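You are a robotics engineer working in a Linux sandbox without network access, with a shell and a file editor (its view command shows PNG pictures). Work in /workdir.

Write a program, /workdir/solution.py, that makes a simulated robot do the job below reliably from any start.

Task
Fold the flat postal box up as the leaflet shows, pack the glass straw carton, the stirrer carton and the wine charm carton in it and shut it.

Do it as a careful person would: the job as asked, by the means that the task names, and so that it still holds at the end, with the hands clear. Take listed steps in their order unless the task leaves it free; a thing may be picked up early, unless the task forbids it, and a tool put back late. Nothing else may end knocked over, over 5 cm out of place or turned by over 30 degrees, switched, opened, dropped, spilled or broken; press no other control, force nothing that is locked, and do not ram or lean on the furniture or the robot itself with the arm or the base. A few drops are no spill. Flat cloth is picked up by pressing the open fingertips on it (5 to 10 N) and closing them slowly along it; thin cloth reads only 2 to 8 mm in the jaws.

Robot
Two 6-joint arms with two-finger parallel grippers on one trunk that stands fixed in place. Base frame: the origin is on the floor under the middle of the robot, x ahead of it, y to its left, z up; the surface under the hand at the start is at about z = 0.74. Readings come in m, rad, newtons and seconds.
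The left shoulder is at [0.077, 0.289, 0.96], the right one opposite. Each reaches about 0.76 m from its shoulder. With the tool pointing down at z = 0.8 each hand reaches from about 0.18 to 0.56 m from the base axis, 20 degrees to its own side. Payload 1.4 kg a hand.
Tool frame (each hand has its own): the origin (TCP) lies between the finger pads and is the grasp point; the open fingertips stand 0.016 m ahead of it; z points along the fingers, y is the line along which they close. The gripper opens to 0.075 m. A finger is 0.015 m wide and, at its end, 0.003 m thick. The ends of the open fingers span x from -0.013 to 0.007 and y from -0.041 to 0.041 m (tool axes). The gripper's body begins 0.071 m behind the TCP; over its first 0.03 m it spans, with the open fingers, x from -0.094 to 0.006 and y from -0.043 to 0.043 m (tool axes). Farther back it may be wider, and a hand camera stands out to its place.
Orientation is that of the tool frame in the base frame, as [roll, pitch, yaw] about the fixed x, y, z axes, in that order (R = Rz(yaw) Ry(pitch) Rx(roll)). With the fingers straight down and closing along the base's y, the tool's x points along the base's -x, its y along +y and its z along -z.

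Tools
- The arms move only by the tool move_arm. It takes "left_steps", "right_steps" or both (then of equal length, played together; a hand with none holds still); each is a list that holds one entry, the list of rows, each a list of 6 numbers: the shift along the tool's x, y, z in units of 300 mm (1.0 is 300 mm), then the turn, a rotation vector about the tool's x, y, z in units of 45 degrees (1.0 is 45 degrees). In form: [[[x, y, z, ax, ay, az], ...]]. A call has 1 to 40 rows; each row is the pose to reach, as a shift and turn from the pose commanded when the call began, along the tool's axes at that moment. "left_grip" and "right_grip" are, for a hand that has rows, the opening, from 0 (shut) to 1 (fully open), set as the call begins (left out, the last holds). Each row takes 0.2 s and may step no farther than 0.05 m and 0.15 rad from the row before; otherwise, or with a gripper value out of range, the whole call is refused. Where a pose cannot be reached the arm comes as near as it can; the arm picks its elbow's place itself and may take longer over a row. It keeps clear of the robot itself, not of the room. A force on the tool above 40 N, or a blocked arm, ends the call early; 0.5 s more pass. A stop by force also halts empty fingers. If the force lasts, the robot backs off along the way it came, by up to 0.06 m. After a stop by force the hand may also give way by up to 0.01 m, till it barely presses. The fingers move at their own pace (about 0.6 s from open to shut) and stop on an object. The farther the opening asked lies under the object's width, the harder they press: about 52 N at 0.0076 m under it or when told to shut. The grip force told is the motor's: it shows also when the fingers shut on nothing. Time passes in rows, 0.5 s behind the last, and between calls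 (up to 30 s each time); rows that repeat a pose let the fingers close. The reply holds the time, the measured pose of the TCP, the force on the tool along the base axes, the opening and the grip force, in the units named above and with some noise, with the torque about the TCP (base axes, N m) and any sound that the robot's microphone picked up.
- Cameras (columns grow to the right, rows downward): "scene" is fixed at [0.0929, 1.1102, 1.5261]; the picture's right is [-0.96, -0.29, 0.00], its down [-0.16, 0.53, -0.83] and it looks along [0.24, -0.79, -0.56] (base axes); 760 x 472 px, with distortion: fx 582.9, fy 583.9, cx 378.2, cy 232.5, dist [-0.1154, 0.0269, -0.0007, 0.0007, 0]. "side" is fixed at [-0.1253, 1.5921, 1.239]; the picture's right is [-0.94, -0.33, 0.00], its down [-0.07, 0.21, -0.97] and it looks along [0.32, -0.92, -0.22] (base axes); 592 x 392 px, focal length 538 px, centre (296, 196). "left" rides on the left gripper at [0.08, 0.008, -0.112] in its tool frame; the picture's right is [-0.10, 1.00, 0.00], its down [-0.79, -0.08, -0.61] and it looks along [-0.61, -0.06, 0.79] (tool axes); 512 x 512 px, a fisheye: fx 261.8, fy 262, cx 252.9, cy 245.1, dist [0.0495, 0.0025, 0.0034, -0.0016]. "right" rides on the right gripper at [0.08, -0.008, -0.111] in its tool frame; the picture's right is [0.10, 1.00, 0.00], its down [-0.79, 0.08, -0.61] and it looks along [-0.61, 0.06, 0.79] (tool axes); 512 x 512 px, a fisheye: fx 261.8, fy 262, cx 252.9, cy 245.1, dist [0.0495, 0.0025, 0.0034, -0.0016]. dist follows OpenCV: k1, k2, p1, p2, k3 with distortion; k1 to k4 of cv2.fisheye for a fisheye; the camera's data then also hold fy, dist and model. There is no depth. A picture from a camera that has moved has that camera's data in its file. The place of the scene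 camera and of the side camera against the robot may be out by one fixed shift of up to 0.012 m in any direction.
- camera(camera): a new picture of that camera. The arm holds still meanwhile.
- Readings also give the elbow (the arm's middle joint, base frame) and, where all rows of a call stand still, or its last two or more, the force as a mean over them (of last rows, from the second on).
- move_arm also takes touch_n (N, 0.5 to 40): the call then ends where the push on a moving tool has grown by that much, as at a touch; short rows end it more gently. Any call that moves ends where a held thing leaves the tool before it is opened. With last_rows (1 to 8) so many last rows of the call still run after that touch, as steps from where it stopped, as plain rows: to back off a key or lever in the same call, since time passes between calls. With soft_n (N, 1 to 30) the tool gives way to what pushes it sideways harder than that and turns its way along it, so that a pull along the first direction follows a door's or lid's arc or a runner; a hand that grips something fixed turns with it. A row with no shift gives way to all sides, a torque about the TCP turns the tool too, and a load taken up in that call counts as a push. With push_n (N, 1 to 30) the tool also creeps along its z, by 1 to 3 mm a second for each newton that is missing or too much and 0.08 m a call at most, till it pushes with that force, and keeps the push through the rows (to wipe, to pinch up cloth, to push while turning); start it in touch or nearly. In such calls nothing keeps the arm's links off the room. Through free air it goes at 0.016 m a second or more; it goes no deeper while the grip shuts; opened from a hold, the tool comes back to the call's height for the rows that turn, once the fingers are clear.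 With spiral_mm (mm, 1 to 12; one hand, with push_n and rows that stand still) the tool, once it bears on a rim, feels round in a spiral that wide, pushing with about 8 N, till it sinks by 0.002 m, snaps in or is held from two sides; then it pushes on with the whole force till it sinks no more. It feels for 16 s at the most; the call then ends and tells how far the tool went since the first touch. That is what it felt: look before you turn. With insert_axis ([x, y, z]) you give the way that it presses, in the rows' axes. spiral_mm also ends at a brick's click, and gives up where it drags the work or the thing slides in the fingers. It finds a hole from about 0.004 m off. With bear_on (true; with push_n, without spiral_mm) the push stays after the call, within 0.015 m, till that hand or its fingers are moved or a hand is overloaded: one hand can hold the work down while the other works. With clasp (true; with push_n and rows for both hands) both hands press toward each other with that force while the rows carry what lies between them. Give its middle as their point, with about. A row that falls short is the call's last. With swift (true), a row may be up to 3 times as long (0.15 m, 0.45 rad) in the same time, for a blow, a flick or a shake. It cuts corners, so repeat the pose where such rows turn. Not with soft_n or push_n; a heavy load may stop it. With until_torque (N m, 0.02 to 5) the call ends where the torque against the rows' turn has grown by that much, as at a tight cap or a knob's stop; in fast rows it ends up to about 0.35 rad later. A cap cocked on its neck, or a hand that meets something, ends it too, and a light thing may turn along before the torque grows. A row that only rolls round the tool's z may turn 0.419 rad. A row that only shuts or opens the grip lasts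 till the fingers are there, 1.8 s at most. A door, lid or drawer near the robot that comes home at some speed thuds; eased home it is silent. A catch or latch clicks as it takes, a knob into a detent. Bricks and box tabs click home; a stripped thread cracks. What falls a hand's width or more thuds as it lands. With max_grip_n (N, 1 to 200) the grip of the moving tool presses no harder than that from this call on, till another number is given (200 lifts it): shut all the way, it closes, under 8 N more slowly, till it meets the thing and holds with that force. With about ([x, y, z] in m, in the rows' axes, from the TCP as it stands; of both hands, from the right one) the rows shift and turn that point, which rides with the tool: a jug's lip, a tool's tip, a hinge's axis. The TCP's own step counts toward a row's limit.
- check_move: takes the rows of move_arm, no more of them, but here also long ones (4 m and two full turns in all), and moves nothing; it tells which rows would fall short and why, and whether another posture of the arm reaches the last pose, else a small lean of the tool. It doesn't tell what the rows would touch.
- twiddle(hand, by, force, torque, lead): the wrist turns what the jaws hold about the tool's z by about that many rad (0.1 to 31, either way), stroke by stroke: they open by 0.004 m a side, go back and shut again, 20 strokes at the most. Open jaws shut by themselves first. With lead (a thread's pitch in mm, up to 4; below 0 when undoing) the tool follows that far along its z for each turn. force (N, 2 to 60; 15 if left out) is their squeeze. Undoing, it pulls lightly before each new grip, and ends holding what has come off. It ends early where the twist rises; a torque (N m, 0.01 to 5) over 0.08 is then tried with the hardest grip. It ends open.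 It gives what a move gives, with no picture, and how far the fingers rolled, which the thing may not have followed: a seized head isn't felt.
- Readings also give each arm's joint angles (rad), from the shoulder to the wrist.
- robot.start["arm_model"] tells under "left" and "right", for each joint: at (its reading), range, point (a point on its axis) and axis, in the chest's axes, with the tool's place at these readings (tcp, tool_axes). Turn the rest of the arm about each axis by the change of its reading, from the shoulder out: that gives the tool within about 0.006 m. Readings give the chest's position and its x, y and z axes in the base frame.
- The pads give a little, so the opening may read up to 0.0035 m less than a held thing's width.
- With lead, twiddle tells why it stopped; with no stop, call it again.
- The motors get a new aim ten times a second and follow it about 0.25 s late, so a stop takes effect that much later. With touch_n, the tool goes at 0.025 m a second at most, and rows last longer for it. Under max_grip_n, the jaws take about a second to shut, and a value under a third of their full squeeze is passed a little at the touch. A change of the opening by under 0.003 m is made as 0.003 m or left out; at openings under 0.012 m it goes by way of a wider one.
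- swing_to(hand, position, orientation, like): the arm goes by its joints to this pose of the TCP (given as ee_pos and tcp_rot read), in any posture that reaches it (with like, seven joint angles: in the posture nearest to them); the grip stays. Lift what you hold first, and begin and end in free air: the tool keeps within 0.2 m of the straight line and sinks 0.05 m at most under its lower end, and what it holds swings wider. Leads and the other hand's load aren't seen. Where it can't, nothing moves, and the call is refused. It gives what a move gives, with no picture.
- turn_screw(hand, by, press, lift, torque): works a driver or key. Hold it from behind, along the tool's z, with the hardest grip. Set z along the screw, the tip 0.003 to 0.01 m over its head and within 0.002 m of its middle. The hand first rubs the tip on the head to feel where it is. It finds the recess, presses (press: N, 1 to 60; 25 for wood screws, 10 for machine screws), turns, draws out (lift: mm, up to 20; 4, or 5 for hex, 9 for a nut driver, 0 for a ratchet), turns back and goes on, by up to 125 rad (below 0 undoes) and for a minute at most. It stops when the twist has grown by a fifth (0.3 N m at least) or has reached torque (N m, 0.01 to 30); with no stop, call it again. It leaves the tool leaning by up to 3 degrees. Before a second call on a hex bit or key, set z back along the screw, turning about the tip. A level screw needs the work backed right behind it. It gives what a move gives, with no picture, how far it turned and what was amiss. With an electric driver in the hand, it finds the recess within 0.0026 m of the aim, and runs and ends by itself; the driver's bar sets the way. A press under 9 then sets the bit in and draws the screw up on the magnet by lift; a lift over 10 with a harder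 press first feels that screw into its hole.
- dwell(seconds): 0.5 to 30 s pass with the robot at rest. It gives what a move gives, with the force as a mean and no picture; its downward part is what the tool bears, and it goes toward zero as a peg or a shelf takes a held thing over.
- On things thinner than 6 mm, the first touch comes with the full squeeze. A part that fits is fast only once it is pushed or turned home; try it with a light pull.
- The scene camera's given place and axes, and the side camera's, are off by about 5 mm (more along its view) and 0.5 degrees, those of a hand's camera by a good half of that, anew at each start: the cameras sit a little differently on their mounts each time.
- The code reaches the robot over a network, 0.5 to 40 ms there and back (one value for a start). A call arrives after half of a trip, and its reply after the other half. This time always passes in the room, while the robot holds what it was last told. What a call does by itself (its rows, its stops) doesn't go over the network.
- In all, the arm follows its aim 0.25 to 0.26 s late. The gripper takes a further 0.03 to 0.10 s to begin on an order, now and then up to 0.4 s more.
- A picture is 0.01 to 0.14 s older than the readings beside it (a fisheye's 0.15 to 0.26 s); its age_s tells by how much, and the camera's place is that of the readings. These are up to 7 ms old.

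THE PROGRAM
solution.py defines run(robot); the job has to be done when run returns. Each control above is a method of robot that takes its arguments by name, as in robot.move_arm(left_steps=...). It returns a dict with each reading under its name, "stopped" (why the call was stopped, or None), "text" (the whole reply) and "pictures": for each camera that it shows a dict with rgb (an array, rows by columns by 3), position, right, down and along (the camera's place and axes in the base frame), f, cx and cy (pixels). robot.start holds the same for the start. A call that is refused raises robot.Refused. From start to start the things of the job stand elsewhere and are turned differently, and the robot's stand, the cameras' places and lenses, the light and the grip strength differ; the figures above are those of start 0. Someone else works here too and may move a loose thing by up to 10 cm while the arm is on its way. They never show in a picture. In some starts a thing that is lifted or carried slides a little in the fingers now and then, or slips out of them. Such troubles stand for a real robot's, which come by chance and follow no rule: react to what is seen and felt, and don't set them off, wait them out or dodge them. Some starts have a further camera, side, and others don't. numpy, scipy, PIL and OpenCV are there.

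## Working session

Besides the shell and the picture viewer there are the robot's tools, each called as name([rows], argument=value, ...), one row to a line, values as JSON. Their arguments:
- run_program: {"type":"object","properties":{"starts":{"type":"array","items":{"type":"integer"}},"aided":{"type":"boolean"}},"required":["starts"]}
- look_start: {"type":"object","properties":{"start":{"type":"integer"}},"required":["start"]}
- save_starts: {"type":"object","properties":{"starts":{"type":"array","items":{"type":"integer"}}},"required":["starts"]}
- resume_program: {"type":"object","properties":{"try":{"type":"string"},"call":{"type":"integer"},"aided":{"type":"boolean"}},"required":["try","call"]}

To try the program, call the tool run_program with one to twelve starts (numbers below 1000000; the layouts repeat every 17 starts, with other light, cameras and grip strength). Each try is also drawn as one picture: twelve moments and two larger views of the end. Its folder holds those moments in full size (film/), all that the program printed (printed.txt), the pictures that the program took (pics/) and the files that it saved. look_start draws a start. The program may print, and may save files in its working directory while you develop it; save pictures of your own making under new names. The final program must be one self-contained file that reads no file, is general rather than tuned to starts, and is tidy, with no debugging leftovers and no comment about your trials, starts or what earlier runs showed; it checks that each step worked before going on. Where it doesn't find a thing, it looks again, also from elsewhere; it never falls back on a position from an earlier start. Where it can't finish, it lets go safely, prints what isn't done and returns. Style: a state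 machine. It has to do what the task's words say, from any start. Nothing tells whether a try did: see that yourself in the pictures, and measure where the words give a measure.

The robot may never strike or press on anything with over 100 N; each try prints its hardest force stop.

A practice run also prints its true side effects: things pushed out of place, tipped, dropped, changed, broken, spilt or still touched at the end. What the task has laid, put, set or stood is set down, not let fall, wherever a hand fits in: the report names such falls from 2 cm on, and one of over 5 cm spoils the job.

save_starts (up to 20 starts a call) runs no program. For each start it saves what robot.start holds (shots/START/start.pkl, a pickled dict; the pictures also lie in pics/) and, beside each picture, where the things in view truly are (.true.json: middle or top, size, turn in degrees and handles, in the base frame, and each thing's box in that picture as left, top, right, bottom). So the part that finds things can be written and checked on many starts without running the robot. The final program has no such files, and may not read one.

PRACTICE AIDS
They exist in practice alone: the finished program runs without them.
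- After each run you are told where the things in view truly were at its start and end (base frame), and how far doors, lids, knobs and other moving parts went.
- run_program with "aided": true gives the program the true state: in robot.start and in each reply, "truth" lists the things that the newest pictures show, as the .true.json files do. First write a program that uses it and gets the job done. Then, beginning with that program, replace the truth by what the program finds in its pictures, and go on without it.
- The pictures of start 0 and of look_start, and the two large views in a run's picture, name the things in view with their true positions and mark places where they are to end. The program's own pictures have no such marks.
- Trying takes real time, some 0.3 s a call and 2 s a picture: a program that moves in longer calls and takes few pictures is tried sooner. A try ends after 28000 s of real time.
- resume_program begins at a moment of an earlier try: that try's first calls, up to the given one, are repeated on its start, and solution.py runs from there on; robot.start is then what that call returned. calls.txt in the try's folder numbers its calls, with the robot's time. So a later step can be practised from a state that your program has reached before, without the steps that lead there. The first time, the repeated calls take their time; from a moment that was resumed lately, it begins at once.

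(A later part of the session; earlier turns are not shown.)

```bash
cd /workdir/src; cat h_job.py
```

```text
# ======================================================================== the job

UNDONE = {'survey': 'the blank was not found', 'fold_sides': 'the sides are not folded up',
          'fold_ears': 'the ears are not folded in', 'fold_front': 'the front wall is not rolled over the ears',
          'latch_front': 'its tabs are not home', 'fold_wings': "the lid's wings are not folded",
          'fold_back': 'the back wall is not raised', 'fold_flap': "the lid's flap is not folded",
          'pack': 'the cartons are not all packed', 'shut': 'the lid is not shut', 'finish': 'the hands are not clear'}
LATCHED = {**dict.fromkeys(SIDES + EARS[:2], 90), 'front': 90, 'top': 87, 'inner': 93}
LIFTED = 17.5       # from this angle on, a fingertip gets under the edge of a side or a wing


class Job:
    """The state machine. Each state checks what is seen, does one step if need be, and names the next state."""

    def __init__(self, robot):
        self.scene = Scene(robot.start)
        self.hands = Hands(robot, self.scene)
        self.eyes = Eyes(self.hands, self.scene)
        self.tracker, self.tries, self.troubles = self.scene.tracker, Counter(), Counter()
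        self.stage, self.last_step, self.handled = self.survey, None, ()

    @property
    def angles(self):
        return self.scene.angles

    # ---- the states

    def survey(self):
        self.eyes.survey()
        return self.fold_sides

    def fold_sides(self):
        waiting = [name for name in SIDES if self.angles[name] < 84]
        if not waiting:
            return self.fold_ears
        name = max(waiting, key=self.ease) if len(waiting) > 1 else waiting[0]
        step = self.lift_edge if self.too_low(name) else self.sweep
        step(name)
        return self.fold_sides

    def fold_ears(self):
        for name in EARS:
            if self.angles[name] < 88:
                self.bend(name, partial(ear_bending, name))
                return self.fold_ears
        return self.fold_front

    def fold_front(self):
        if self.angles['front'] > 80 and self.angles['top'] + self.angles['inner'] > 165:
            return self.latch_front
        if self.angles['front'] < 9:
            self.bend('front', front_tipping)
        else:
            self.roll_front()
        return self.fold_front

    def latch_front(self):
        if self.last_step != 'seating the front wall':
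            self.seat_front()
        elif self.hands.heard.count('click') >= 2:
            self.tracker.fix(LATCHED)
            return self.fold_wings
        elif self.tries['clamping the front wall'] >= 3:
            print('The front wall stands, but its two tabs were not both heard to click home.')
            return self.fold_wings
        else:
            self.clamp_front()
        return self.fold_front

    def fold_wings(self):
        for name in WINGS:
            if self.angles[name] < 90:
                step = self.lift_edge if self.too_low(name) else self.sweep
                step(name)
                return self.fold_wings
        return self.fold_back

    def fold_back(self):
        if self.angles['back'] > 25:
            return self.fold_flap
        self.raise_back()
        return self.fold_back

    def fold_flap(self):
        if self.angles['flap'] > 75:
            return self.pack
        self.bend('flap', flap_bending)
        return self.fold_flap

    def pack(self):
        for carton in self.scene.cartons:
            if carton.berth is None:
                self.pack_carton(carton)
                return self.pack
        return self.shut

    def shut(self):
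        if self.angles['back'] + self.angles['lid'] > 173:
            return self.finish
        self.shut_lid()
        return self.shut

    def finish(self):
        for hand in SIDE:
            self.hands.park(hand)

    def recover(self):
        """Let go, get clear and see anew what the last step has done."""
        self.get_clear()
        if self.stage != self.survey:
            self.tracker.expect({name: self.angles[name] + self.angles['inner'] * (name == 'top') for name in self.handled})
            if self.tracker.lost:
                self.eyes.find_box()
            self.eyes.inspect()
        self.handled = ()
        return self.stage

    def give_up(self):
        undone = list(UNDONE)[list(UNDONE).index(self.stage.__name__):]
        with suppress(Trouble):
            self.get_clear()
            self.finish()
            undone.remove('finish')
        if undone:
            print('Not done:', '; '.join(UNDONE[name] for name in undone) + '.')

    def run(self):
        state = self.survey
        while state:
            if state.__name__ in UNDONE:
                self.stage = state
            try:
                state = state()
            except Trouble as trouble:
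                print(f'In state {state.__name__}: {trouble}.')
                self.troubles[self.stage.__name__] += 1
                hopeless = isinstance(trouble, Hopeless) or self.troubles[self.stage.__name__] > 10
                state = self.give_up if hopeless else self.recover

    # ---- what all steps share

    def count(self, what, most):
        self.tries[what] += 1
        if self.tries[what] > most:
            raise Hopeless(f'{what} did not work')

    def too_low(self, name):
        """Whether a panel's edge has to be lifted further before a finger gets under it."""
        if self.last_step == f'folding {name}':
            return self.angles[name] < LIFTED + 9
        return self.angles[name] < LIFTED - 0.8 * max(self.tries[f'lifting {name}'] - 3, 0)

    def begin(self, what, most, make_step, handled):
        """Plan a step and take up its stances; returns the plan, the working hand and its path."""
        self.count(what, most)
        plan = self.prepare(make_step)
        hand, path = self.engage(plan)
        self.last_step, self.handled = what, handled
        return plan, hand, path

    def get_clear(self):
        """Set down what is carried, let go of the card and draw the hands back from it."""
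        scene, hands = self.scene, self.hands
        for hand, arm in scene.arms.items():
            if scene.carried and arm.grip == 0 and arm.opening > 0.01:
                self.put_back(hand)
            if (panel_gaps(gripper_balls(arm.tool, arm.opening), scene.panels).min() < 0.03 or arm.point[2] < TABLE + 0.05):
                way = way_of(arm.tool)
                hands.move({hand: [way.shifted(UP * 0.002)]})
                if arm.opening > arm.grip + 0.001 or arm.opening > 0.03:
                    hands.grip(hand, min(arm.opening + 0.022, WIDE))
                hands.move({hand: [way.withdrawn(0.03), way.withdrawn(0.04).shifted(UP * 0.05)]}, step=0.015)
        if scene.carried:
            scene.carried.carton.pose, scene.carried = None, None

    def prepare(self, make_step):
        """Plan a step; slide the box to a better place first if it cannot be done well where the box lies."""
        for slides_left in (3, 2, 1, 0):
            step = make_step(self.angles)
            plan = step.plan(self.scene.box, self.scene.room)
            worth = plan.score - 4 * effort(step.home, place_of(self.scene.box)) if plan else -np.inf
            if worth > 0.7 or not slides_left or not self.relocate(step, worth + 0.4):
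                break
        if not plan:
            raise Trouble('the arms do not reach the box')
        return plan

    def relocate(self, step, least):
        """Bring the box toward a place where the step is worth at least so much; returns whether there is a way to."""
        grips = self.handles()
        if not grips and self.stage != self.fold_sides:
            return False
        places = better_place(step, Ground(self.scene, turning=bool(grips)), least)
        choices = grips or Choices(floor_holds([((0.05, 0), 0)], 10, {}, self.angles), self.angles)
        slide = None if places is None else best_slide(choices, places, self.scene)
        if slide:
            self.count('sliding the box', 30)
            move = self.slide if grips else self.drag
            move(*slide)
        return bool(slide)

    def hover(self, stance):
        """Go to the first stop of a stance and look from there; returns its path for what was seen."""
        first = next(iter(stance.path(self.scene).values()))[0]
        self.hands.travel(stance.hand, first.way, first.opening)
        self.eyes.confirm(stance.hand)
        return stance.path(self.scene)

    def engage(self, plan):
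        """Set the holding hand on the box, if there is one, and bring the working one over its work."""
        if plan.holder:
            self.hands.park(plan.worker.hand)
            self.hands.press(plan.holder.hand, self.hover(plan.holder)['hold'][0].way)
        else:
            self.hands.park(OTHER[plan.worker.hand])
        return plan.worker.hand, self.hover(plan.worker)

    def release(self, plan, expected):
        """Take the holding hand off, and see to what angles the panels have sprung back."""
        if plan.holder:
            self.hands.lift(plan.holder.hand)
        self.review(expected)

    def review(self, expected):
        self.handled = ()
        self.tracker.expect(expected)
        self.eyes.inspect()

    def take(self, hand, path, force=200):
        self.hands.move({hand: ways_of(path['near'])}, step=0.012)
        self.hands.grip(hand, 0, force)
        if not 0.0008 < self.hands[hand].opening < 0.005:
            raise Trouble('the jaws missed the card')

    def let_go(self, hand, path):
        self.hands.move({hand: ways_of(path['ease'])}, step=0.012)
        self.hands.grip(hand, path['ease'][0].opening)
        self.hands.move({hand: ways_of(path['leave'])}, step=0.015)

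    # ---- the steps

    def handles(self):
        """The grips by which the box can be slid from where it lies, or None."""
        names = [name for name in SIDES if self.angles[name] > LIFTED - 3]
        grips = names and handle_grips(names, self.angles)
        return grips if grips and grips.best(self.scene.box, self.scene.room) > -np.inf else None

    def ease(self, name):
        """How well a side can be lifted and folded where the blank lies, and how far it has come."""
        steps = edge_lifting(name, self.angles), sweeping(name, {**self.angles, name: max(self.angles[name], 20)})
        plans = [step.plan(self.scene.box, self.scene.room) for step in steps]
        progress = min(self.angles[name], 20) / 20 - self.tries[f'folding {name}']
        return sum(plan.score if plan else -1 for plan in plans) + progress

    def drag(self, stance, places):
        """Take the blank along by the friction of the fingertips on its floor."""
        hand, path = self.engage(Plan(0, stance, None))
        way, start = path['hold'][0].way, place_of(self.scene.box)
        shifts = (places - start) * [1, 1, 0]
        self.hands.press(hand, way)
        try:
            self.hands.move({hand: [way.adjusted(shift, 4 * unit(shifts[-1])) for shift in shifts[1:]]}, step=0.008)
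        finally:
            self.tracker.put(start + (self.hands[hand].point - way.point) * [1, 1, 0])
        self.hands.lift(hand)
        self.review({})

    def slide(self, stance, places):
        """Take the box along by a side."""
        hand, path = self.engage(Plan(0, stance, None))
        self.take(hand, path)
        name, grip = stance.option.detail, path['work'][-1].way.shifted().within(inverse(self.scene.box))
        ways, self.handled = [grip.within(box) for box in on_table(places)], [name]
        try:
            self.hands.move({hand: [way.shifted(UP * 0.003) for way in ways] + ways[-1:]}, step=0.015, turn=0.08)
        finally:
            self.tracker.put(place_of(self.hands[hand].tool @ inverse(grip.tool)))
        self.let_go(hand, stance.path(self.scene))
        self.review({name: path['leave'][0].angles[name]})

    def lift_edge(self, name):
        plan, hand, _ = self.begin(f'lifting {name}', 14, partial(edge_lifting, name), [name])
        hands, lift, rest = self.hands, plan.worker.option.detail, max(self.angles[name], 0)

        def way(*arguments, **more):
            return lift.way(inside, *arguments, **more).within(self.scene.box)

        inside = lift.inside(0.069, rest)
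        above = [way(-2.4, WIDE).shifted(UP * height) for height in (0.012, 0.005, 0.001)]
        hands.move({hand: above + [way(-2.4, WIDE, 2, -1), way(-2.4, WIDE, 14, -2)]})
        hands.grip(hand, 0, 5)
        if hands[hand].opening > 0.05:
            inside = lift.inside(hands[hand].opening, rest)
            for count, (angle, roll, opening, up) in enumerate(lift.rows(inside, rest)):
                pull = np.interp(angle, [25, 50], [6, 1.8])
                hands.move({hand: [way(roll, opening, 24 * plan.worker.share, up, pull)]}, {hand: 0},
                           max_grip_n=11 + 0.4 * (count % 2))
                if hands[hand].opening < opening - 0.012:
                    hands.grip(hand, 0.9 * WIDE)
                    break
            else:
                hands.wait(3)
        else:
            angle, roll = rest, -2.4
            hands.move({hand: [way(roll, WIDE)]})
        hands.move({hand: [way(roll, WIDE, 3)]}, {hand: WIDE}, max_grip_n=200)
        hands.move({hand: [way(roll, WIDE), way(roll / 2, WIDE).shifted(UP * 0.06)]})
        self.release(plan, {name: max(rest_after(angle), rest)})

    def sweep(self, name):
        plan, hand, path = self.begin(f'folding {name}', 5, partial(sweeping, name), with_children(name))
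        hands, expected = self.hands, {part: self.angles[part] for part in with_children(name)}
        hands.move({hand: ways_of(path['near'], path['work'][:1])}, step=0.008)
        if not hands.push_round(hand, path['work'], name):
            hands.lift(hand)
        else:
            if path['bear']:
                self.bear_down(hand, name, ways_of(path['bear']))
            else:
                hands.wait(6)
            back = [stop.way.shifted() for stop in path['work'][-2::-1] if stop.angles[name] > 90 - 10 * (name in WINGS)]
            hands.move({hand: back + [back[-1].shifted(UP * 0.06)]})
            expected = {**dict.fromkeys(expected, -37), name: 91 if name in SIDES else 99}
        self.release(plan, expected)

    def bear_down(self, hand, name, ways):
        """Keep a side folded over for a while, with the force that keeps the fingertip on the last way."""
        crease, outward, _, _ = hinge(name, {})

        def angle(point):
            lever = apply(inverse(self.scene.box), point) - crease
            return azimuth([lever @ outward, lever[2]]) % 360

        share, end = 0.9, self.hands.time + 11
        self.hands.move({hand: ways[:1]}, step=0.008)
        while self.hands.time < end:
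            self.hands.move({hand: [ways[-1].pushing(ways[-1].force * share)]})
            share = np.clip(share + 0.04 * (angle(ways[-1].point) + 3 - angle(self.hands[hand].point)), 0.3, 1.25)

    def bend(self, name, make_step):
        plan, hand, path = self.begin(f'bending {name}', 6, make_step, [name])
        self.take(hand, path)
        self.hands.move({hand: ways_of(path['work'])}, step=0.012, turn=0.08)
        self.hands.wait(8)
        self.let_go(hand, path)
        self.release(plan, {name: path['leave'][0].angles[name]})

    def roll_front(self):
        plan, hand, path = self.begin('rolling the front wall', 4, rolling, ['front', 'top'])
        hands = self.hands
        hands.heard = ''
        for stop in path['near'] + path['work']:
            hands.move({hand: [stop.way]}, {hand: stop.opening}, step=0.008)
        hands.follow(hand, path['roll'], lambda stop: (0 if stop.way.torque.any() else 0.025, 0.008, 0.025), 0.005)
        last, box = path['roll'][-1].way.within(inverse(self.scene.box)), self.scene.box

        def astride(opening):
            at = TIP - Y * np.sign(last.axes[0, 1]) * opening / 2
            return Way([-0.0781, last.point[1], 0.007], last.axes, -UP * 3, at).within(box)

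        hands.move({hand: [astride(0.04)]}, step=0.005)
        hands.lift(plan.holder.hand, 0.02)
        hands.park(plan.holder.hand)
        for opening in (0.03, 0.02, 0.012):
            hands.move({hand: [astride(opening)]}, {hand: opening}, step=0.005)
        self.tracker.put(place_of(box) + box[:3, 0] * 0.005)
        self.squeeze_front(hand)

    def clamp_front(self):
        _, hand, path = self.begin('clamping the front wall', 5, clamping, ['front', 'top'])
        self.hands.move({hand: ways_of(path['near'], path['work'])}, step=0.012)
        self.squeeze_front(hand)

    def squeeze_front(self, hand):
        """Squeeze the inner wall's tabs over their slots, then stroke the wall down in a light grip till they click."""
        hands, arm = self.hands, self.hands[hand]
        for _ in range(4):
            hands.grip(hand, 0, 32)
            all_layers = 0.006 < arm.opening < 0.013
            hands.grip(hand, 0.0135)
            way = Way([*arm.point[:2], TABLE + 0.013], arm.way.axes, at=arm.way.at)
            hands.move({hand: [way]})
            hands.grip(hand, 0, 12)
            hands.move({hand: [way.pushing(-UP * 18)]})
            hands.move({hand: [way.shifted(arm.point - way.point)]})
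            if hands.heard.count('click') >= 2 or not all_layers:
                break
        hands.grip(hand, 0.05)
        hands.lift(hand, 0.085)
        self.see_front(all_layers)

    def seat_front(self):
        _, hand, path = self.begin('seating the front wall', 8, seating, ['front'])
        self.hands.press(hand, path['hold'][0].way)
        self.hands.wait(2)
        self.hands.lift(hand)
        self.see_front(True)

    def see_front(self, rolled):
        """See how the front wall stands; `rolled` tells that the inner wall should be hanging behind it."""
        if rolled:
            self.tracker.assume({'top': 86, 'inner': 94, 'ear_lf': 90, 'ear_rf': 90}, 1)
            self.review({'front': 90})
        if not rolled or self.angles['front'] < 80:
            self.review({'front': 50, 'top': 90, 'ear_lf': 95, 'ear_rf': 95})

    def raise_back(self):
        plan, hand, path = self.begin('raising the back wall', 5, back_raising, ['back', 'lid'])
        self.take(hand, path, 12)
        if self.hands.push_round(hand, path['work'], 'back', step=0.015, keep=0.8, most=4):
            self.hands.wait(6)
        self.let_go(hand, path)
        self.release(plan, {'back': 33, 'lid': -1})

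    def carton_grips(self, carton):
        """The hand that takes a carton best, and its grips with their merits."""
        choices, best = picking(carton, self.scene), (-np.inf, None, [])
        for hand in SIDE if choices else ():
            fits = choices.fits(hand, self.scene.box, self.scene.room, 30)
            scores = rating(fits.merits, fits.rooms) - 1.5
            if scores.max(initial=-np.inf) > best[0]:
                best = scores.max(), hand, [(choices.options[n].detail, score) for n, score in zip(fits.numbers, scores)]
        return best[1:]

    def pack_carton(self, carton):
        """Take a carton to its slot. One that has fallen into the box stays there if it cannot be taken."""
        scene, hands, what = self.scene, self.hands, f'packing the {carton.name}'
        self.count(what, 8)
        if carton.pose is None:
            self.eyes.find_carton(carton)
        hand, grips = self.carton_grips(carton)
        if scene.in_box(carton) and (not grips or self.tries[what] > 4):
            carton.berth = inverse(scene.box) @ carton.pose
            return
        if not grips:
            carton.pose = None
            raise Trouble(f'no hand reaches the {carton.name}')
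        plan = self.prepare(partial(placing, hand, carton, grips, scene.bed(carton)))
        grip, opening = plan.worker.option.detail
        self.pick(hand, carton, grip, opening)
        hands.travel(hand, plan.worker.path(scene)['hover'][0].way)
        scene.see_grip(self.eyes.confirm(hand))
        self.set_down(hand, plan.worker.path(scene)['work'][0].way.tool @ inverse(grip.tool))
        carton.berth = inverse(scene.box) @ carton.pose
        self.eyes.check_packed()

    def pick(self, hand, carton, grip, opening):
        hands = self.hands
        hands.park(OTHER[hand])
        hands.travel(hand, grip.within(carton.pose).shifted(UP * 0.08), opening)
        self.eyes.confirm_carton(hand, carton, self.tries[f'packing the {carton.name}'] < 4)
        way = grip.within(carton.pose)
        hands.move({hand: [way.shifted(UP * 0.03), way.shifted(UP * 0.012)]})
        hands.move({hand: [way]}, step=0.004)
        hands.grip(hand, 0, 20)
        if abs(hands[hand].opening - carton.size[1]) > 0.005:
            raise Trouble(f'the jaws missed the {carton.name}')
        self.scene.pick_up(carton, grip)
        hands.move({hand: [way.shifted(UP * 0.01), way.shifted(UP * 0.08)]}, step=0.015)

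    def set_down(self, hand, goal):
        """Lower the carried carton to that pose till it rests, and let it go."""
        (carton, grip, _), hands = self.scene.carried, self.hands
        way = grip.within(goal)
        hands.move({hand: [way.shifted(UP * height) for height in (0.08, 0.04, 0.008)]}, step=0.012)
        hands.move({hand: [way, way.pushing(-UP * 3)]}, step=0.004)
        if hands[hand].point[2] > way.point[2] + 0.012:
            raise Trouble(f'the {carton.name} has caught on something')
        carton.pose, self.scene.carried = goal, None
        hands.grip(hand, carton.size[1] + 0.005)
        hands.move({hand: [way.shifted(UP * 0.03), way.shifted(UP * 0.08)]}, step=0.012)

    def put_back(self, hand):
        carton, grip, _ = self.scene.carried
        self.hands.move({hand: [way_of(self.hands[hand].tool).shifted(UP * 0.04)]})
        self.hands.travel(hand, grip.within(carton.pose).shifted(UP * 0.08))
        self.set_down(hand, carton.pose)
        self.scene.note_cartons()

    def shut_lid(self):
        for hand in SIDE:
            self.hands.grip(hand, max(self.hands[hand].grip, 0.022))
        plan, hand, path = self.begin('shutting the lid', 4, shutting, ['back', 'lid', 'flap'])
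        hands, guide = self.hands, plan.holder.hand
        hands.move({hand: ways_of(path['near'], path['work'][:1])}, step=0.008)
        hands.follow(hand, path['work'][1:], lambda stop: (0.012, 0.01, 0.012), 0.01)
        hands.follow(hand, path['tuck'], lambda stop: (0.012, 0.01, 0.025))
        way, away = hands[guide].way, -self.scene.box[:3, 0]
        shifts = NOTHING, UP * 0.004, UP * 0.01 + away * 0.02, UP * 0.04 + away * 0.06
        hands.move({guide: [way.shifted(shift) for shift in shifts]}, step=0.01)
        hands.follow(hand, path['alone'], lambda stop: (0.012, 0.01, 0.025))
        hands.move({hand: [path['alone'][-1].way.pushing(-UP * 9)]})
        hands.wait(5)
        hands.lift(hand, 0.1)
        self.review({'back': 88, 'lid': 93, 'flap': 87})


def run(robot):
    Job(robot).run()
```

```bash
cd /workdir/src; cat d4_scene.py e2_eyes.py
```

```text
# ======================================================================== the cartons

LYING_SPREAD = np.array([0.02, 0.02, 0.002, 0.002, 0.002, 0.3])
HELD_SPREAD = np.array([0.006, 0.002, 0.004, 0.01, 0.05, 0.01])
Sighting = namedtuple('Sighting', 'merit pose size')
Load = namedtuple('Load', 'carton grip balls')


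def silhouette(size, eye):
    """Points on the outline of a block that stands on the origin, as it is seen from `eye`."""
    facing = np.array([-1, 1])[:, None] * (eye - size * UP / 2) > size / 2
    points = []
    for axis, a, b in product(range(3), (0, 1), (0, 1)):
        first, second = (axis + 1) % 3, (axis + 2) % 3
        if facing[a, first] != facing[b, second]:
            shares = np.linspace(-0.42, 0.42, int(size[axis] / 0.01) + 3)
            points += [np.roll([share, a - 0.5, b - 0.5], axis) for share in shares]
    return (np.array(points) + UP / 2) * size


def unhidden(view, points, panels):
    """Which of the points neither an arm nor a panel hides."""
    rays = points - view.eye
    before_panels = cast(view.eye, unit(rays)[None], panels[None])[0][0] > norm(rays) - 0.008
    return before_panels & view.shows(shrunk(view.open, 2), view.project(points))


class Carton:
    """A carton is known by its hue. Its frame lies under its middle, with x along it.

    `slot` is its place in the box, and `berth` its pose in the box's frame once it has been packed.
    """

    def __init__(self, name, size, hues, slot):
        self.name, self.size, self.hues, self.slot = name, np.array(size), hues, slot
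        self.pose, self.berth = None, None

    def top(self, carton_pose):
        """Points all over its upper face."""
        return apply(carton_pose, np.mgrid[-0.45:0.45:12j, -0.35:0.35:4j, 1:2].reshape(3, -1).T * self.size)

    def gaps(self, points):
        local = apply(inverse(self.pose), points) - UP * self.size / 2
        return norm(np.maximum(np.abs(local) - self.size / 2, 0))

    def patches(self, view):
        """The patches of the carton's hue, closed over its print and over the parts that glare has washed out."""
        hue, strength = view.colours(0.7, GLARE_TINT)
        aside = np.radians(np.abs(wrap(hue - np.mean(self.hues))) - np.ptp(self.hues) / 2) * strength
        faint = view.open & (view.shade > 2.9) & (strength > 0.06) & (aside < 0.02) & (np.abs(hue - 55) > 33)
        mask = ndimage.binary_propagation(shrunk(faint & (strength > 0.2) & (aside < 0), 1), mask=shrunk(faint, 1))
        mask = joined(patches(shrunk(grown(mask, 4), 3), 60), mask)
        return [ndimage.binary_fill_holes(patch) for patch in patches(shrunk(grown(mask, 16), 16), 60)[:3]]

    def shows_at(self, carton_pose, view, panels):
        """Whether a view has the carton's hue on most of what it would show of it at that pose."""
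        points = self.top(carton_pose)
        pixels = view.project(points)[unhidden(view, points, panels)]
        return len(pixels) > 12 and view.shows(joined(self.patches(view), view.open), pixels).mean() > 0.6

    @staticmethod
    def fitted(view, patch, size, guess, spread, panels):
        """The pose near the guess at which a block's outline runs round the patch. The box's panels may hide it."""
        inside, outside = (cv2.distanceTransform(np.uint8(mask), cv2.DIST_L2, 5) for mask in (patch, ~patch))
        distances, step = blur(outside - inside, 1), np.zeros(6)
        for window in (20, 10, 6, 4, 3, 2, 2):
            poses = np.array([guess @ nudge((step + change) * spread) for change in 0.04 * np.eye(7, 6, -1)])
            points = apply(poses, silhouette(size, apply(inverse(poses[0]), view.eye)))
            seen, misses = unhidden(view, points[0], panels), sample(distances, view.project(points))
            slopes, weights = (misses[1:] - misses[0]) / 0.04, seen / (1 + (misses[0] / window) ** 2) ** 2
            step -= np.linalg.solve((slopes * weights) @ slopes.T + np.eye(6), (slopes * weights) @ misses[0] + step)
        hits = seen & (np.abs(misses[0]) < 2.5)
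        return Sighting(hits.mean() - 0.5 * (seen & ~hits).mean(), guess @ nudge(step * spread), size)

    def sightings(self, view, panels):
        """How the carton might lie to show as it does: on its broad face, or on its narrow one."""
        length, (height, width) = self.size[0], sorted(self.size[1:])
        for patch, size in product(self.patches(view), np.array([[length, width, height], [length, height, width]])):
            spots = view.on_level(np.argwhere(patch)[:, ::-1], TABLE + 0.003 + 0.7 * size[2])
            middle, (first, second), turn = cv2.minAreaRect(np.float32(spots[:, :2] * 1000))
            guess = pose(np.r_[middle, 3] / 1000 + UP * TABLE, about(UP, turn + 90 * (first < second)))
            guesses = [guess] if max(first, second) > 400 * length else []
            if self.pose is not None and norm(self.pose[:2, 3] - guess[:2, 3]) < 0.04:
                guesses.append(on_table(place_of(self.pose)) @ pose(UP * 0.003))
            for guess in guesses:
                sighting = self.fitted(view, patch, size, guess, LYING_SPREAD, panels)
                yield sighting._replace(merit=sighting.merit - 0.15 * (size[2] > height) - norm(view.eye - guess[:3, 3]) / 5)


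# ======================================================================== all that is known

class Scene:
    """The arms, the box, the cartons and the room round them, as far as they have been seen."""

    def __init__(self, start):
        self.arms = {hand: Arm(hand, start) for hand in SIDE}
        self.tracker, self.carried = Tracker(self.arms), None
        self.cartons = [Carton('glass straw carton', (0.125, 0.04, 0.019), (155, 205), (0.007, 0)),
                        Carton('stirrer carton', (0.115, 0.034, 0.018), (-110, -27), (0.003, -0.05)),
                        Carton('wine charm carton', (0.075, 0.045, 0.02), (-24, 22), (0.003, 0.054))]
        self.furniture = self.room = Room(TALLEST, (0, 0.2))

    @property
    def box(self):
        return on_table(self.tracker.belief.state[PLACE])

    @property
    def angles(self):
        return angles_in(self.tracker.belief.state)

    @property
    def panels(self):
        return poses_in(self.tracker.belief.state)

    def find(self, carton, views, least_merit=0.35):
        """Place a carton where the best of the views shows it; returns whether any does."""
        sightings = [sighting for view in views for sighting in carton.sightings(view, self.panels)]
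        merit, found, size = max(sightings, key=lambda sighting: sighting.merit, default=(0, None, None))
        if merit < least_merit:
            return False
        place = place_of(found)
        if carton.pose is not None and carton.pose[:3, 0] @ found[:3, 0] < 0:
            place[2] += 180
        carton.pose, carton.size = on_table(place) @ pose(UP * 0.004), size
        self.note_cartons()
        return True

    def in_box(self, carton):
        if carton.pose is None or self.angles['front'] < 80:
            return False
        return (np.abs(apply(inverse(self.box), carton.pose[:3, 3])[:2]) < [0.06, 0.09]).all()

    def furnish(self, views):
        self.furniture = Room.carved([view for view in views if view.arm])
        middles = [carton.pose[:3, 3] for carton in self.cartons if carton.pose is not None]
        if middles:
            self.furniture = self.furniture.with_tray(np.mean(middles, 0))
        self.note_cartons()

    def others(self, carton):
        """The other cartons whose places are known; those that are packed go along with the box."""
        for other in self.cartons:
            if other.berth is not None:
                other.pose = self.box @ other.berth
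        return [other for other in self.cartons if other is not carton and other.pose is not None]

    def note_cartons(self):
        lying = self.others(self.carried and self.carried.carton)
        self.room = self.furniture.with_cartons([carton for carton in lying if not self.in_box(carton)])

    def bed(self, carton):
        """The height at which a carton comes to lie in its slot: on the floor, or on one that has fallen there."""
        outline = apply(self.box, carton.top(pose([*carton.slot, -0.01])))
        return CARD + max([other.size[2] for other in self.others(carton) if other.gaps(outline).min() < 0.008], default=0)

    def pick_up(self, carton, grip):
        balls = np.array(list(product((-0.4, 0, 0.4), (-0.3, 0.3), [0.5]))) * carton.size
        self.carried = Load(carton, grip, apply(inverse(grip.tool), balls))
        self.note_cartons()

    def see_grip(self, view):
        """Correct the grip for how far the carried carton has slid lengthwise in the jaws."""
        carton, grip, _ = self.carried
        guess = view.arm.tool @ inverse(grip.tool)
        sightings = [carton.fitted(view, patch, carton.size, guess, HELD_SPREAD, self.panels) for patch in carton.patches(view)]
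        best = max(sightings, key=lambda sighting: sighting.merit, default=None)
        if best and best.merit > 0.3:
            slid = (inverse(guess) @ best.pose)[0, 3]
            self.pick_up(carton, grip.shifted(-X * slid * (abs(slid) > 0.003)))


# ======================================================================== looking

CAMERAS = ('scene', 'left', 'right')
Viewpoints = namedtuple('Viewpoints', 'ways joints eyes')


class Eyes:
    """Takes the hand cameras to where they see what is in question, and hands their views to the scene."""

    def __init__(self, hands, scene):
        self.hands, self.scene, self.tracker, self.casts = hands, scene, scene.tracker, {}

    def view(self, camera):
        view = View(camera, self.hands.picture(camera), self.scene.arms, self.casts.get(camera))
        self.casts.setdefault(camera, view.cast)
        return view

    def views(self, *cameras):
        self.hands.wait(0.5)
        return [self.view(camera) for camera in cameras]

    def overviews(self):
        """Views of the whole table by all cameras, from ever other places."""
        for aside, turn in ((0, 0), (0.1, 30), (-0.08, -30)):
            for hand, side in SIDE.items():
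                self.hands.travel(hand, Way(PARK[hand].point + Y * aside * side, about(UP, turn * side) @ PARK[hand].axes))
            yield self.views(*CAMERAS)

    def viewpoints(self, hand, targets):
        """Ways in which the hand points at one of the targets from free air."""
        leans = [lean(*angles) for angles in product(range(0, 360, 30), (8, 24, 40), range(0, 360, 45))]
        ways = [Way(target - axes[:, 2] * distance, axes) for target, axes, distance in product(targets, leans, (0.1, 0.17))]
        tools = np.array([way.tool for way in ways])
        joints, margins = solve_arm(hand, tools)
        numbers = np.flatnonzero(margins > 0.15)
        balls = arm_balls(hand, joints[numbers], WIDE)
        gaps = np.minimum(panel_gaps(balls, self.scene.panels).min(1), self.scene.room.gaps(balls))
        gaps = np.minimum((gaps - RADII).min(1), apart(balls, self.hands[OTHER[hand]].balls) - 0.02)
        numbers = numbers[gaps > 0.03]
        return Viewpoints([ways[number] for number in numbers], joints[numbers], apply(tools[numbers], LENS))

    def middle(self, name):
        return apply(self.scene.panels[NUMBER[name]], [*PANELS[name].outline.mean(0), 0])

    # ---- the first look round

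    def survey(self):
        """Find the blank, learn the arms' faults from views all round it, and map what else is on the table."""
        views = self.find_box()
        self.scene.furnish(views)
        for hand in SIDE:
            views += self.tour(hand)
        if not self.tracker.calibrate(views):
            raise Trouble('the views of the blank do not agree')
        for carton in self.scene.cartons:
            self.scene.find(carton, views)
        self.scene.furnish(views)

    def tour(self, hand):
        """Views of the blank in five postures that differ as much as they can."""
        ways, joints, _ = self.viewpoints(hand, [self.middle(name) for name in ('front', 'floor', 'lid')])
        chosen, views = [], []
        for _ in range(min(len(ways), 5)):
            postures = np.vstack([self.hands[hand].joints, joints[chosen]])
            chosen.append(cdist(joints, postures, w=[2, 2, 2, 1, 1, 0.4]).min(1).argmax())
        for number in sorted(chosen, key=lambda number: joints[number, -1]):
            self.hands.travel(hand, ways[number], WIDE)
            views += self.views(hand)
        self.hands.park(hand)
        return views

    # ---- the box

    def find_box(self):
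        for views in self.overviews():
            if self.tracker.search(views):
                return views
        raise Trouble('the box is not to be seen')

    def look(self, hand):
        """Look at the box from where the hand stands, and search for it if it is not where it was."""
        views = self.views(hand)
        if not (self.tracker.follow(views[0]) or self.tracker.search(views + self.views('scene', OTHER[hand]))):
            self.tracker.lost = True
            raise Trouble('the box is not where it was')
        return views[0]

    def confirm(self, hand):
        """Look from where the hand stands, to be sure that the box is still where the plan has it."""
        before = place_of(self.scene.box)
        view = self.look(hand)
        if effort(before, place_of(self.scene.box)) > 0.02:
            raise Trouble('the box has been moved')
        return view

    def in_sight(self, points, eyes, arm):
        """For each of the eyes, which of the points it would see past the box's panels and an arm."""
        distances, rays = norm(points - eyes[:, None]), unit(points - eyes[:, None])
        seen = cast(eyes[:, None, None], rays, self.scene.panels[None])[0] > distances - 0.004
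        balls = arm.balls[0, BULK] - eyes[:, None]
        nearest = np.clip(rays @ balls.swapaxes(1, 2), 0, distances[..., None])
        return seen & (dot(balls, balls)[:, None] - nearest ** 2 > (RADII[BULK] + 0.012) ** 2).all(-1)

    def telling(self, name, eyes, arm):
        """How well each of the eyes would see a panel turn: from 0 to 1."""
        panels, chosen = self.scene.panels, np.isin(PIECES.panel, [NUMBER[part] for part in with_children(name)])
        chosen = np.flatnonzero(chosen)[::1 + chosen.sum() // 40]
        own, (crease, _, _, axis) = panels[PIECES.panel[chosen]], hinge(name, self.scene.angles)
        points, ends = (apply(own, (PIECES.middle + PIECES.half * k)[chosen, None])[:, 0] for k in (0, 1))
        motions = cross(self.scene.box[:3, :3] @ axis, points - apply(self.scene.box, crease))
        rays = points - eyes[:, None]
        levers = dot(unit(cross(rays, ends - points)), motions) / norm(rays)
        told = np.minimum(levers ** 2 / 0.04, 1) * self.in_sight(points, eyes, arm)
        return np.sqrt(np.minimum(told.sum(1) / 14, 1))

    def approach(self, target, worth):
        """Bring a hand to where its view is worth the most, without a long way and from a new side; returns it."""
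        options = []
        for hand in SIDE:
            ways, joints, eyes = self.viewpoints(hand, [target])
            if ways:
                scores = 4 * worth(eyes, self.hands[OTHER[hand]]) - 0.3 * norm(joints - self.hands[hand].joints)
                scores += 10 * cdist(eyes, [NOTHING] + [view.eye for view in self.tracker.views]).min(1).clip(0, 0.15)
                options.append((scores.max(), hand, ways[scores.argmax()]))
        if not options:
            raise Trouble('no hand gets a view of the box')
        _, hand, way = max(options, key=lambda option: option[0])
        self.hands.travel(hand, way, WIDE)
        return hand

    def inspect(self):
        """See where the box lies, and how the panels stand that are in doubt."""
        def worth(eyes, arm):
            return np.mean([self.telling(name, eyes, arm) for name in names], 0)

        for count in range(5):
            names = list(self.tracker.doubts) or ['floor']
            self.look(self.approach(np.mean([self.middle(name) for name in names], 0), worth))
            if count:
                self.tracker.resolve(0.9 if count < 3 else 0)
            if not self.tracker.doubts:
                break

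    # ---- the cartons

    def look_into_box(self, cartons):
        """A view in which the places of these cartons in the box show well."""
        def worth(eyes, arm):
            return 2 * self.in_sight(points, eyes, arm).mean(1)

        points = np.vstack([carton.top(self.scene.box @ pose([*carton.slot, CARD])) for carton in cartons])[::5]
        return self.look(self.approach(self.middle('floor'), worth))

    def find_carton(self, carton):
        seen = []
        for views in self.overviews():
            seen += views + [self.look_into_box(self.scene.cartons)]
            if self.scene.find(carton, seen[-4:]):
                return
        if not self.scene.find(carton, seen, 0.1):
            raise Trouble(f'the {carton.name} is not to be seen')

    def confirm_carton(self, hand, carton, strict):
        """Look from over a carton, to be sure that it still lies where the plan has it.

        Unless this is strict, what the views of the whole table showed will do where this one shows nothing.
        """
        before, size, views = carton.pose, carton.size, self.views(hand)
        seen = self.scene.find(carton, views, 0.45) or carton.shows_at(before, views[0], self.scene.panels)
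        if strict and not seen:
            carton.pose = None
            raise Trouble(f'the {carton.name} is not where it was')
        if effort(place_of(before), place_of(carton.pose)) > 0.04 or size[1] != carton.size[1]:
            raise Trouble(f'the {carton.name} has been moved')

    def check_packed(self):
        """See that the packed cartons lie in their berths; those that do not have to be found anew."""
        unseen = [carton for carton in self.scene.cartons if carton.berth is not None]
        self.tracker.expect({})
        for _ in range(3):
            view, box = self.look_into_box(unseen), self.scene.box
            unseen = [carton for carton in unseen if not carton.shows_at(box @ carton.berth, view, self.scene.panels)]
            if not unseen:
                break
        for carton in unseen:
            carton.pose = carton.berth = None
```

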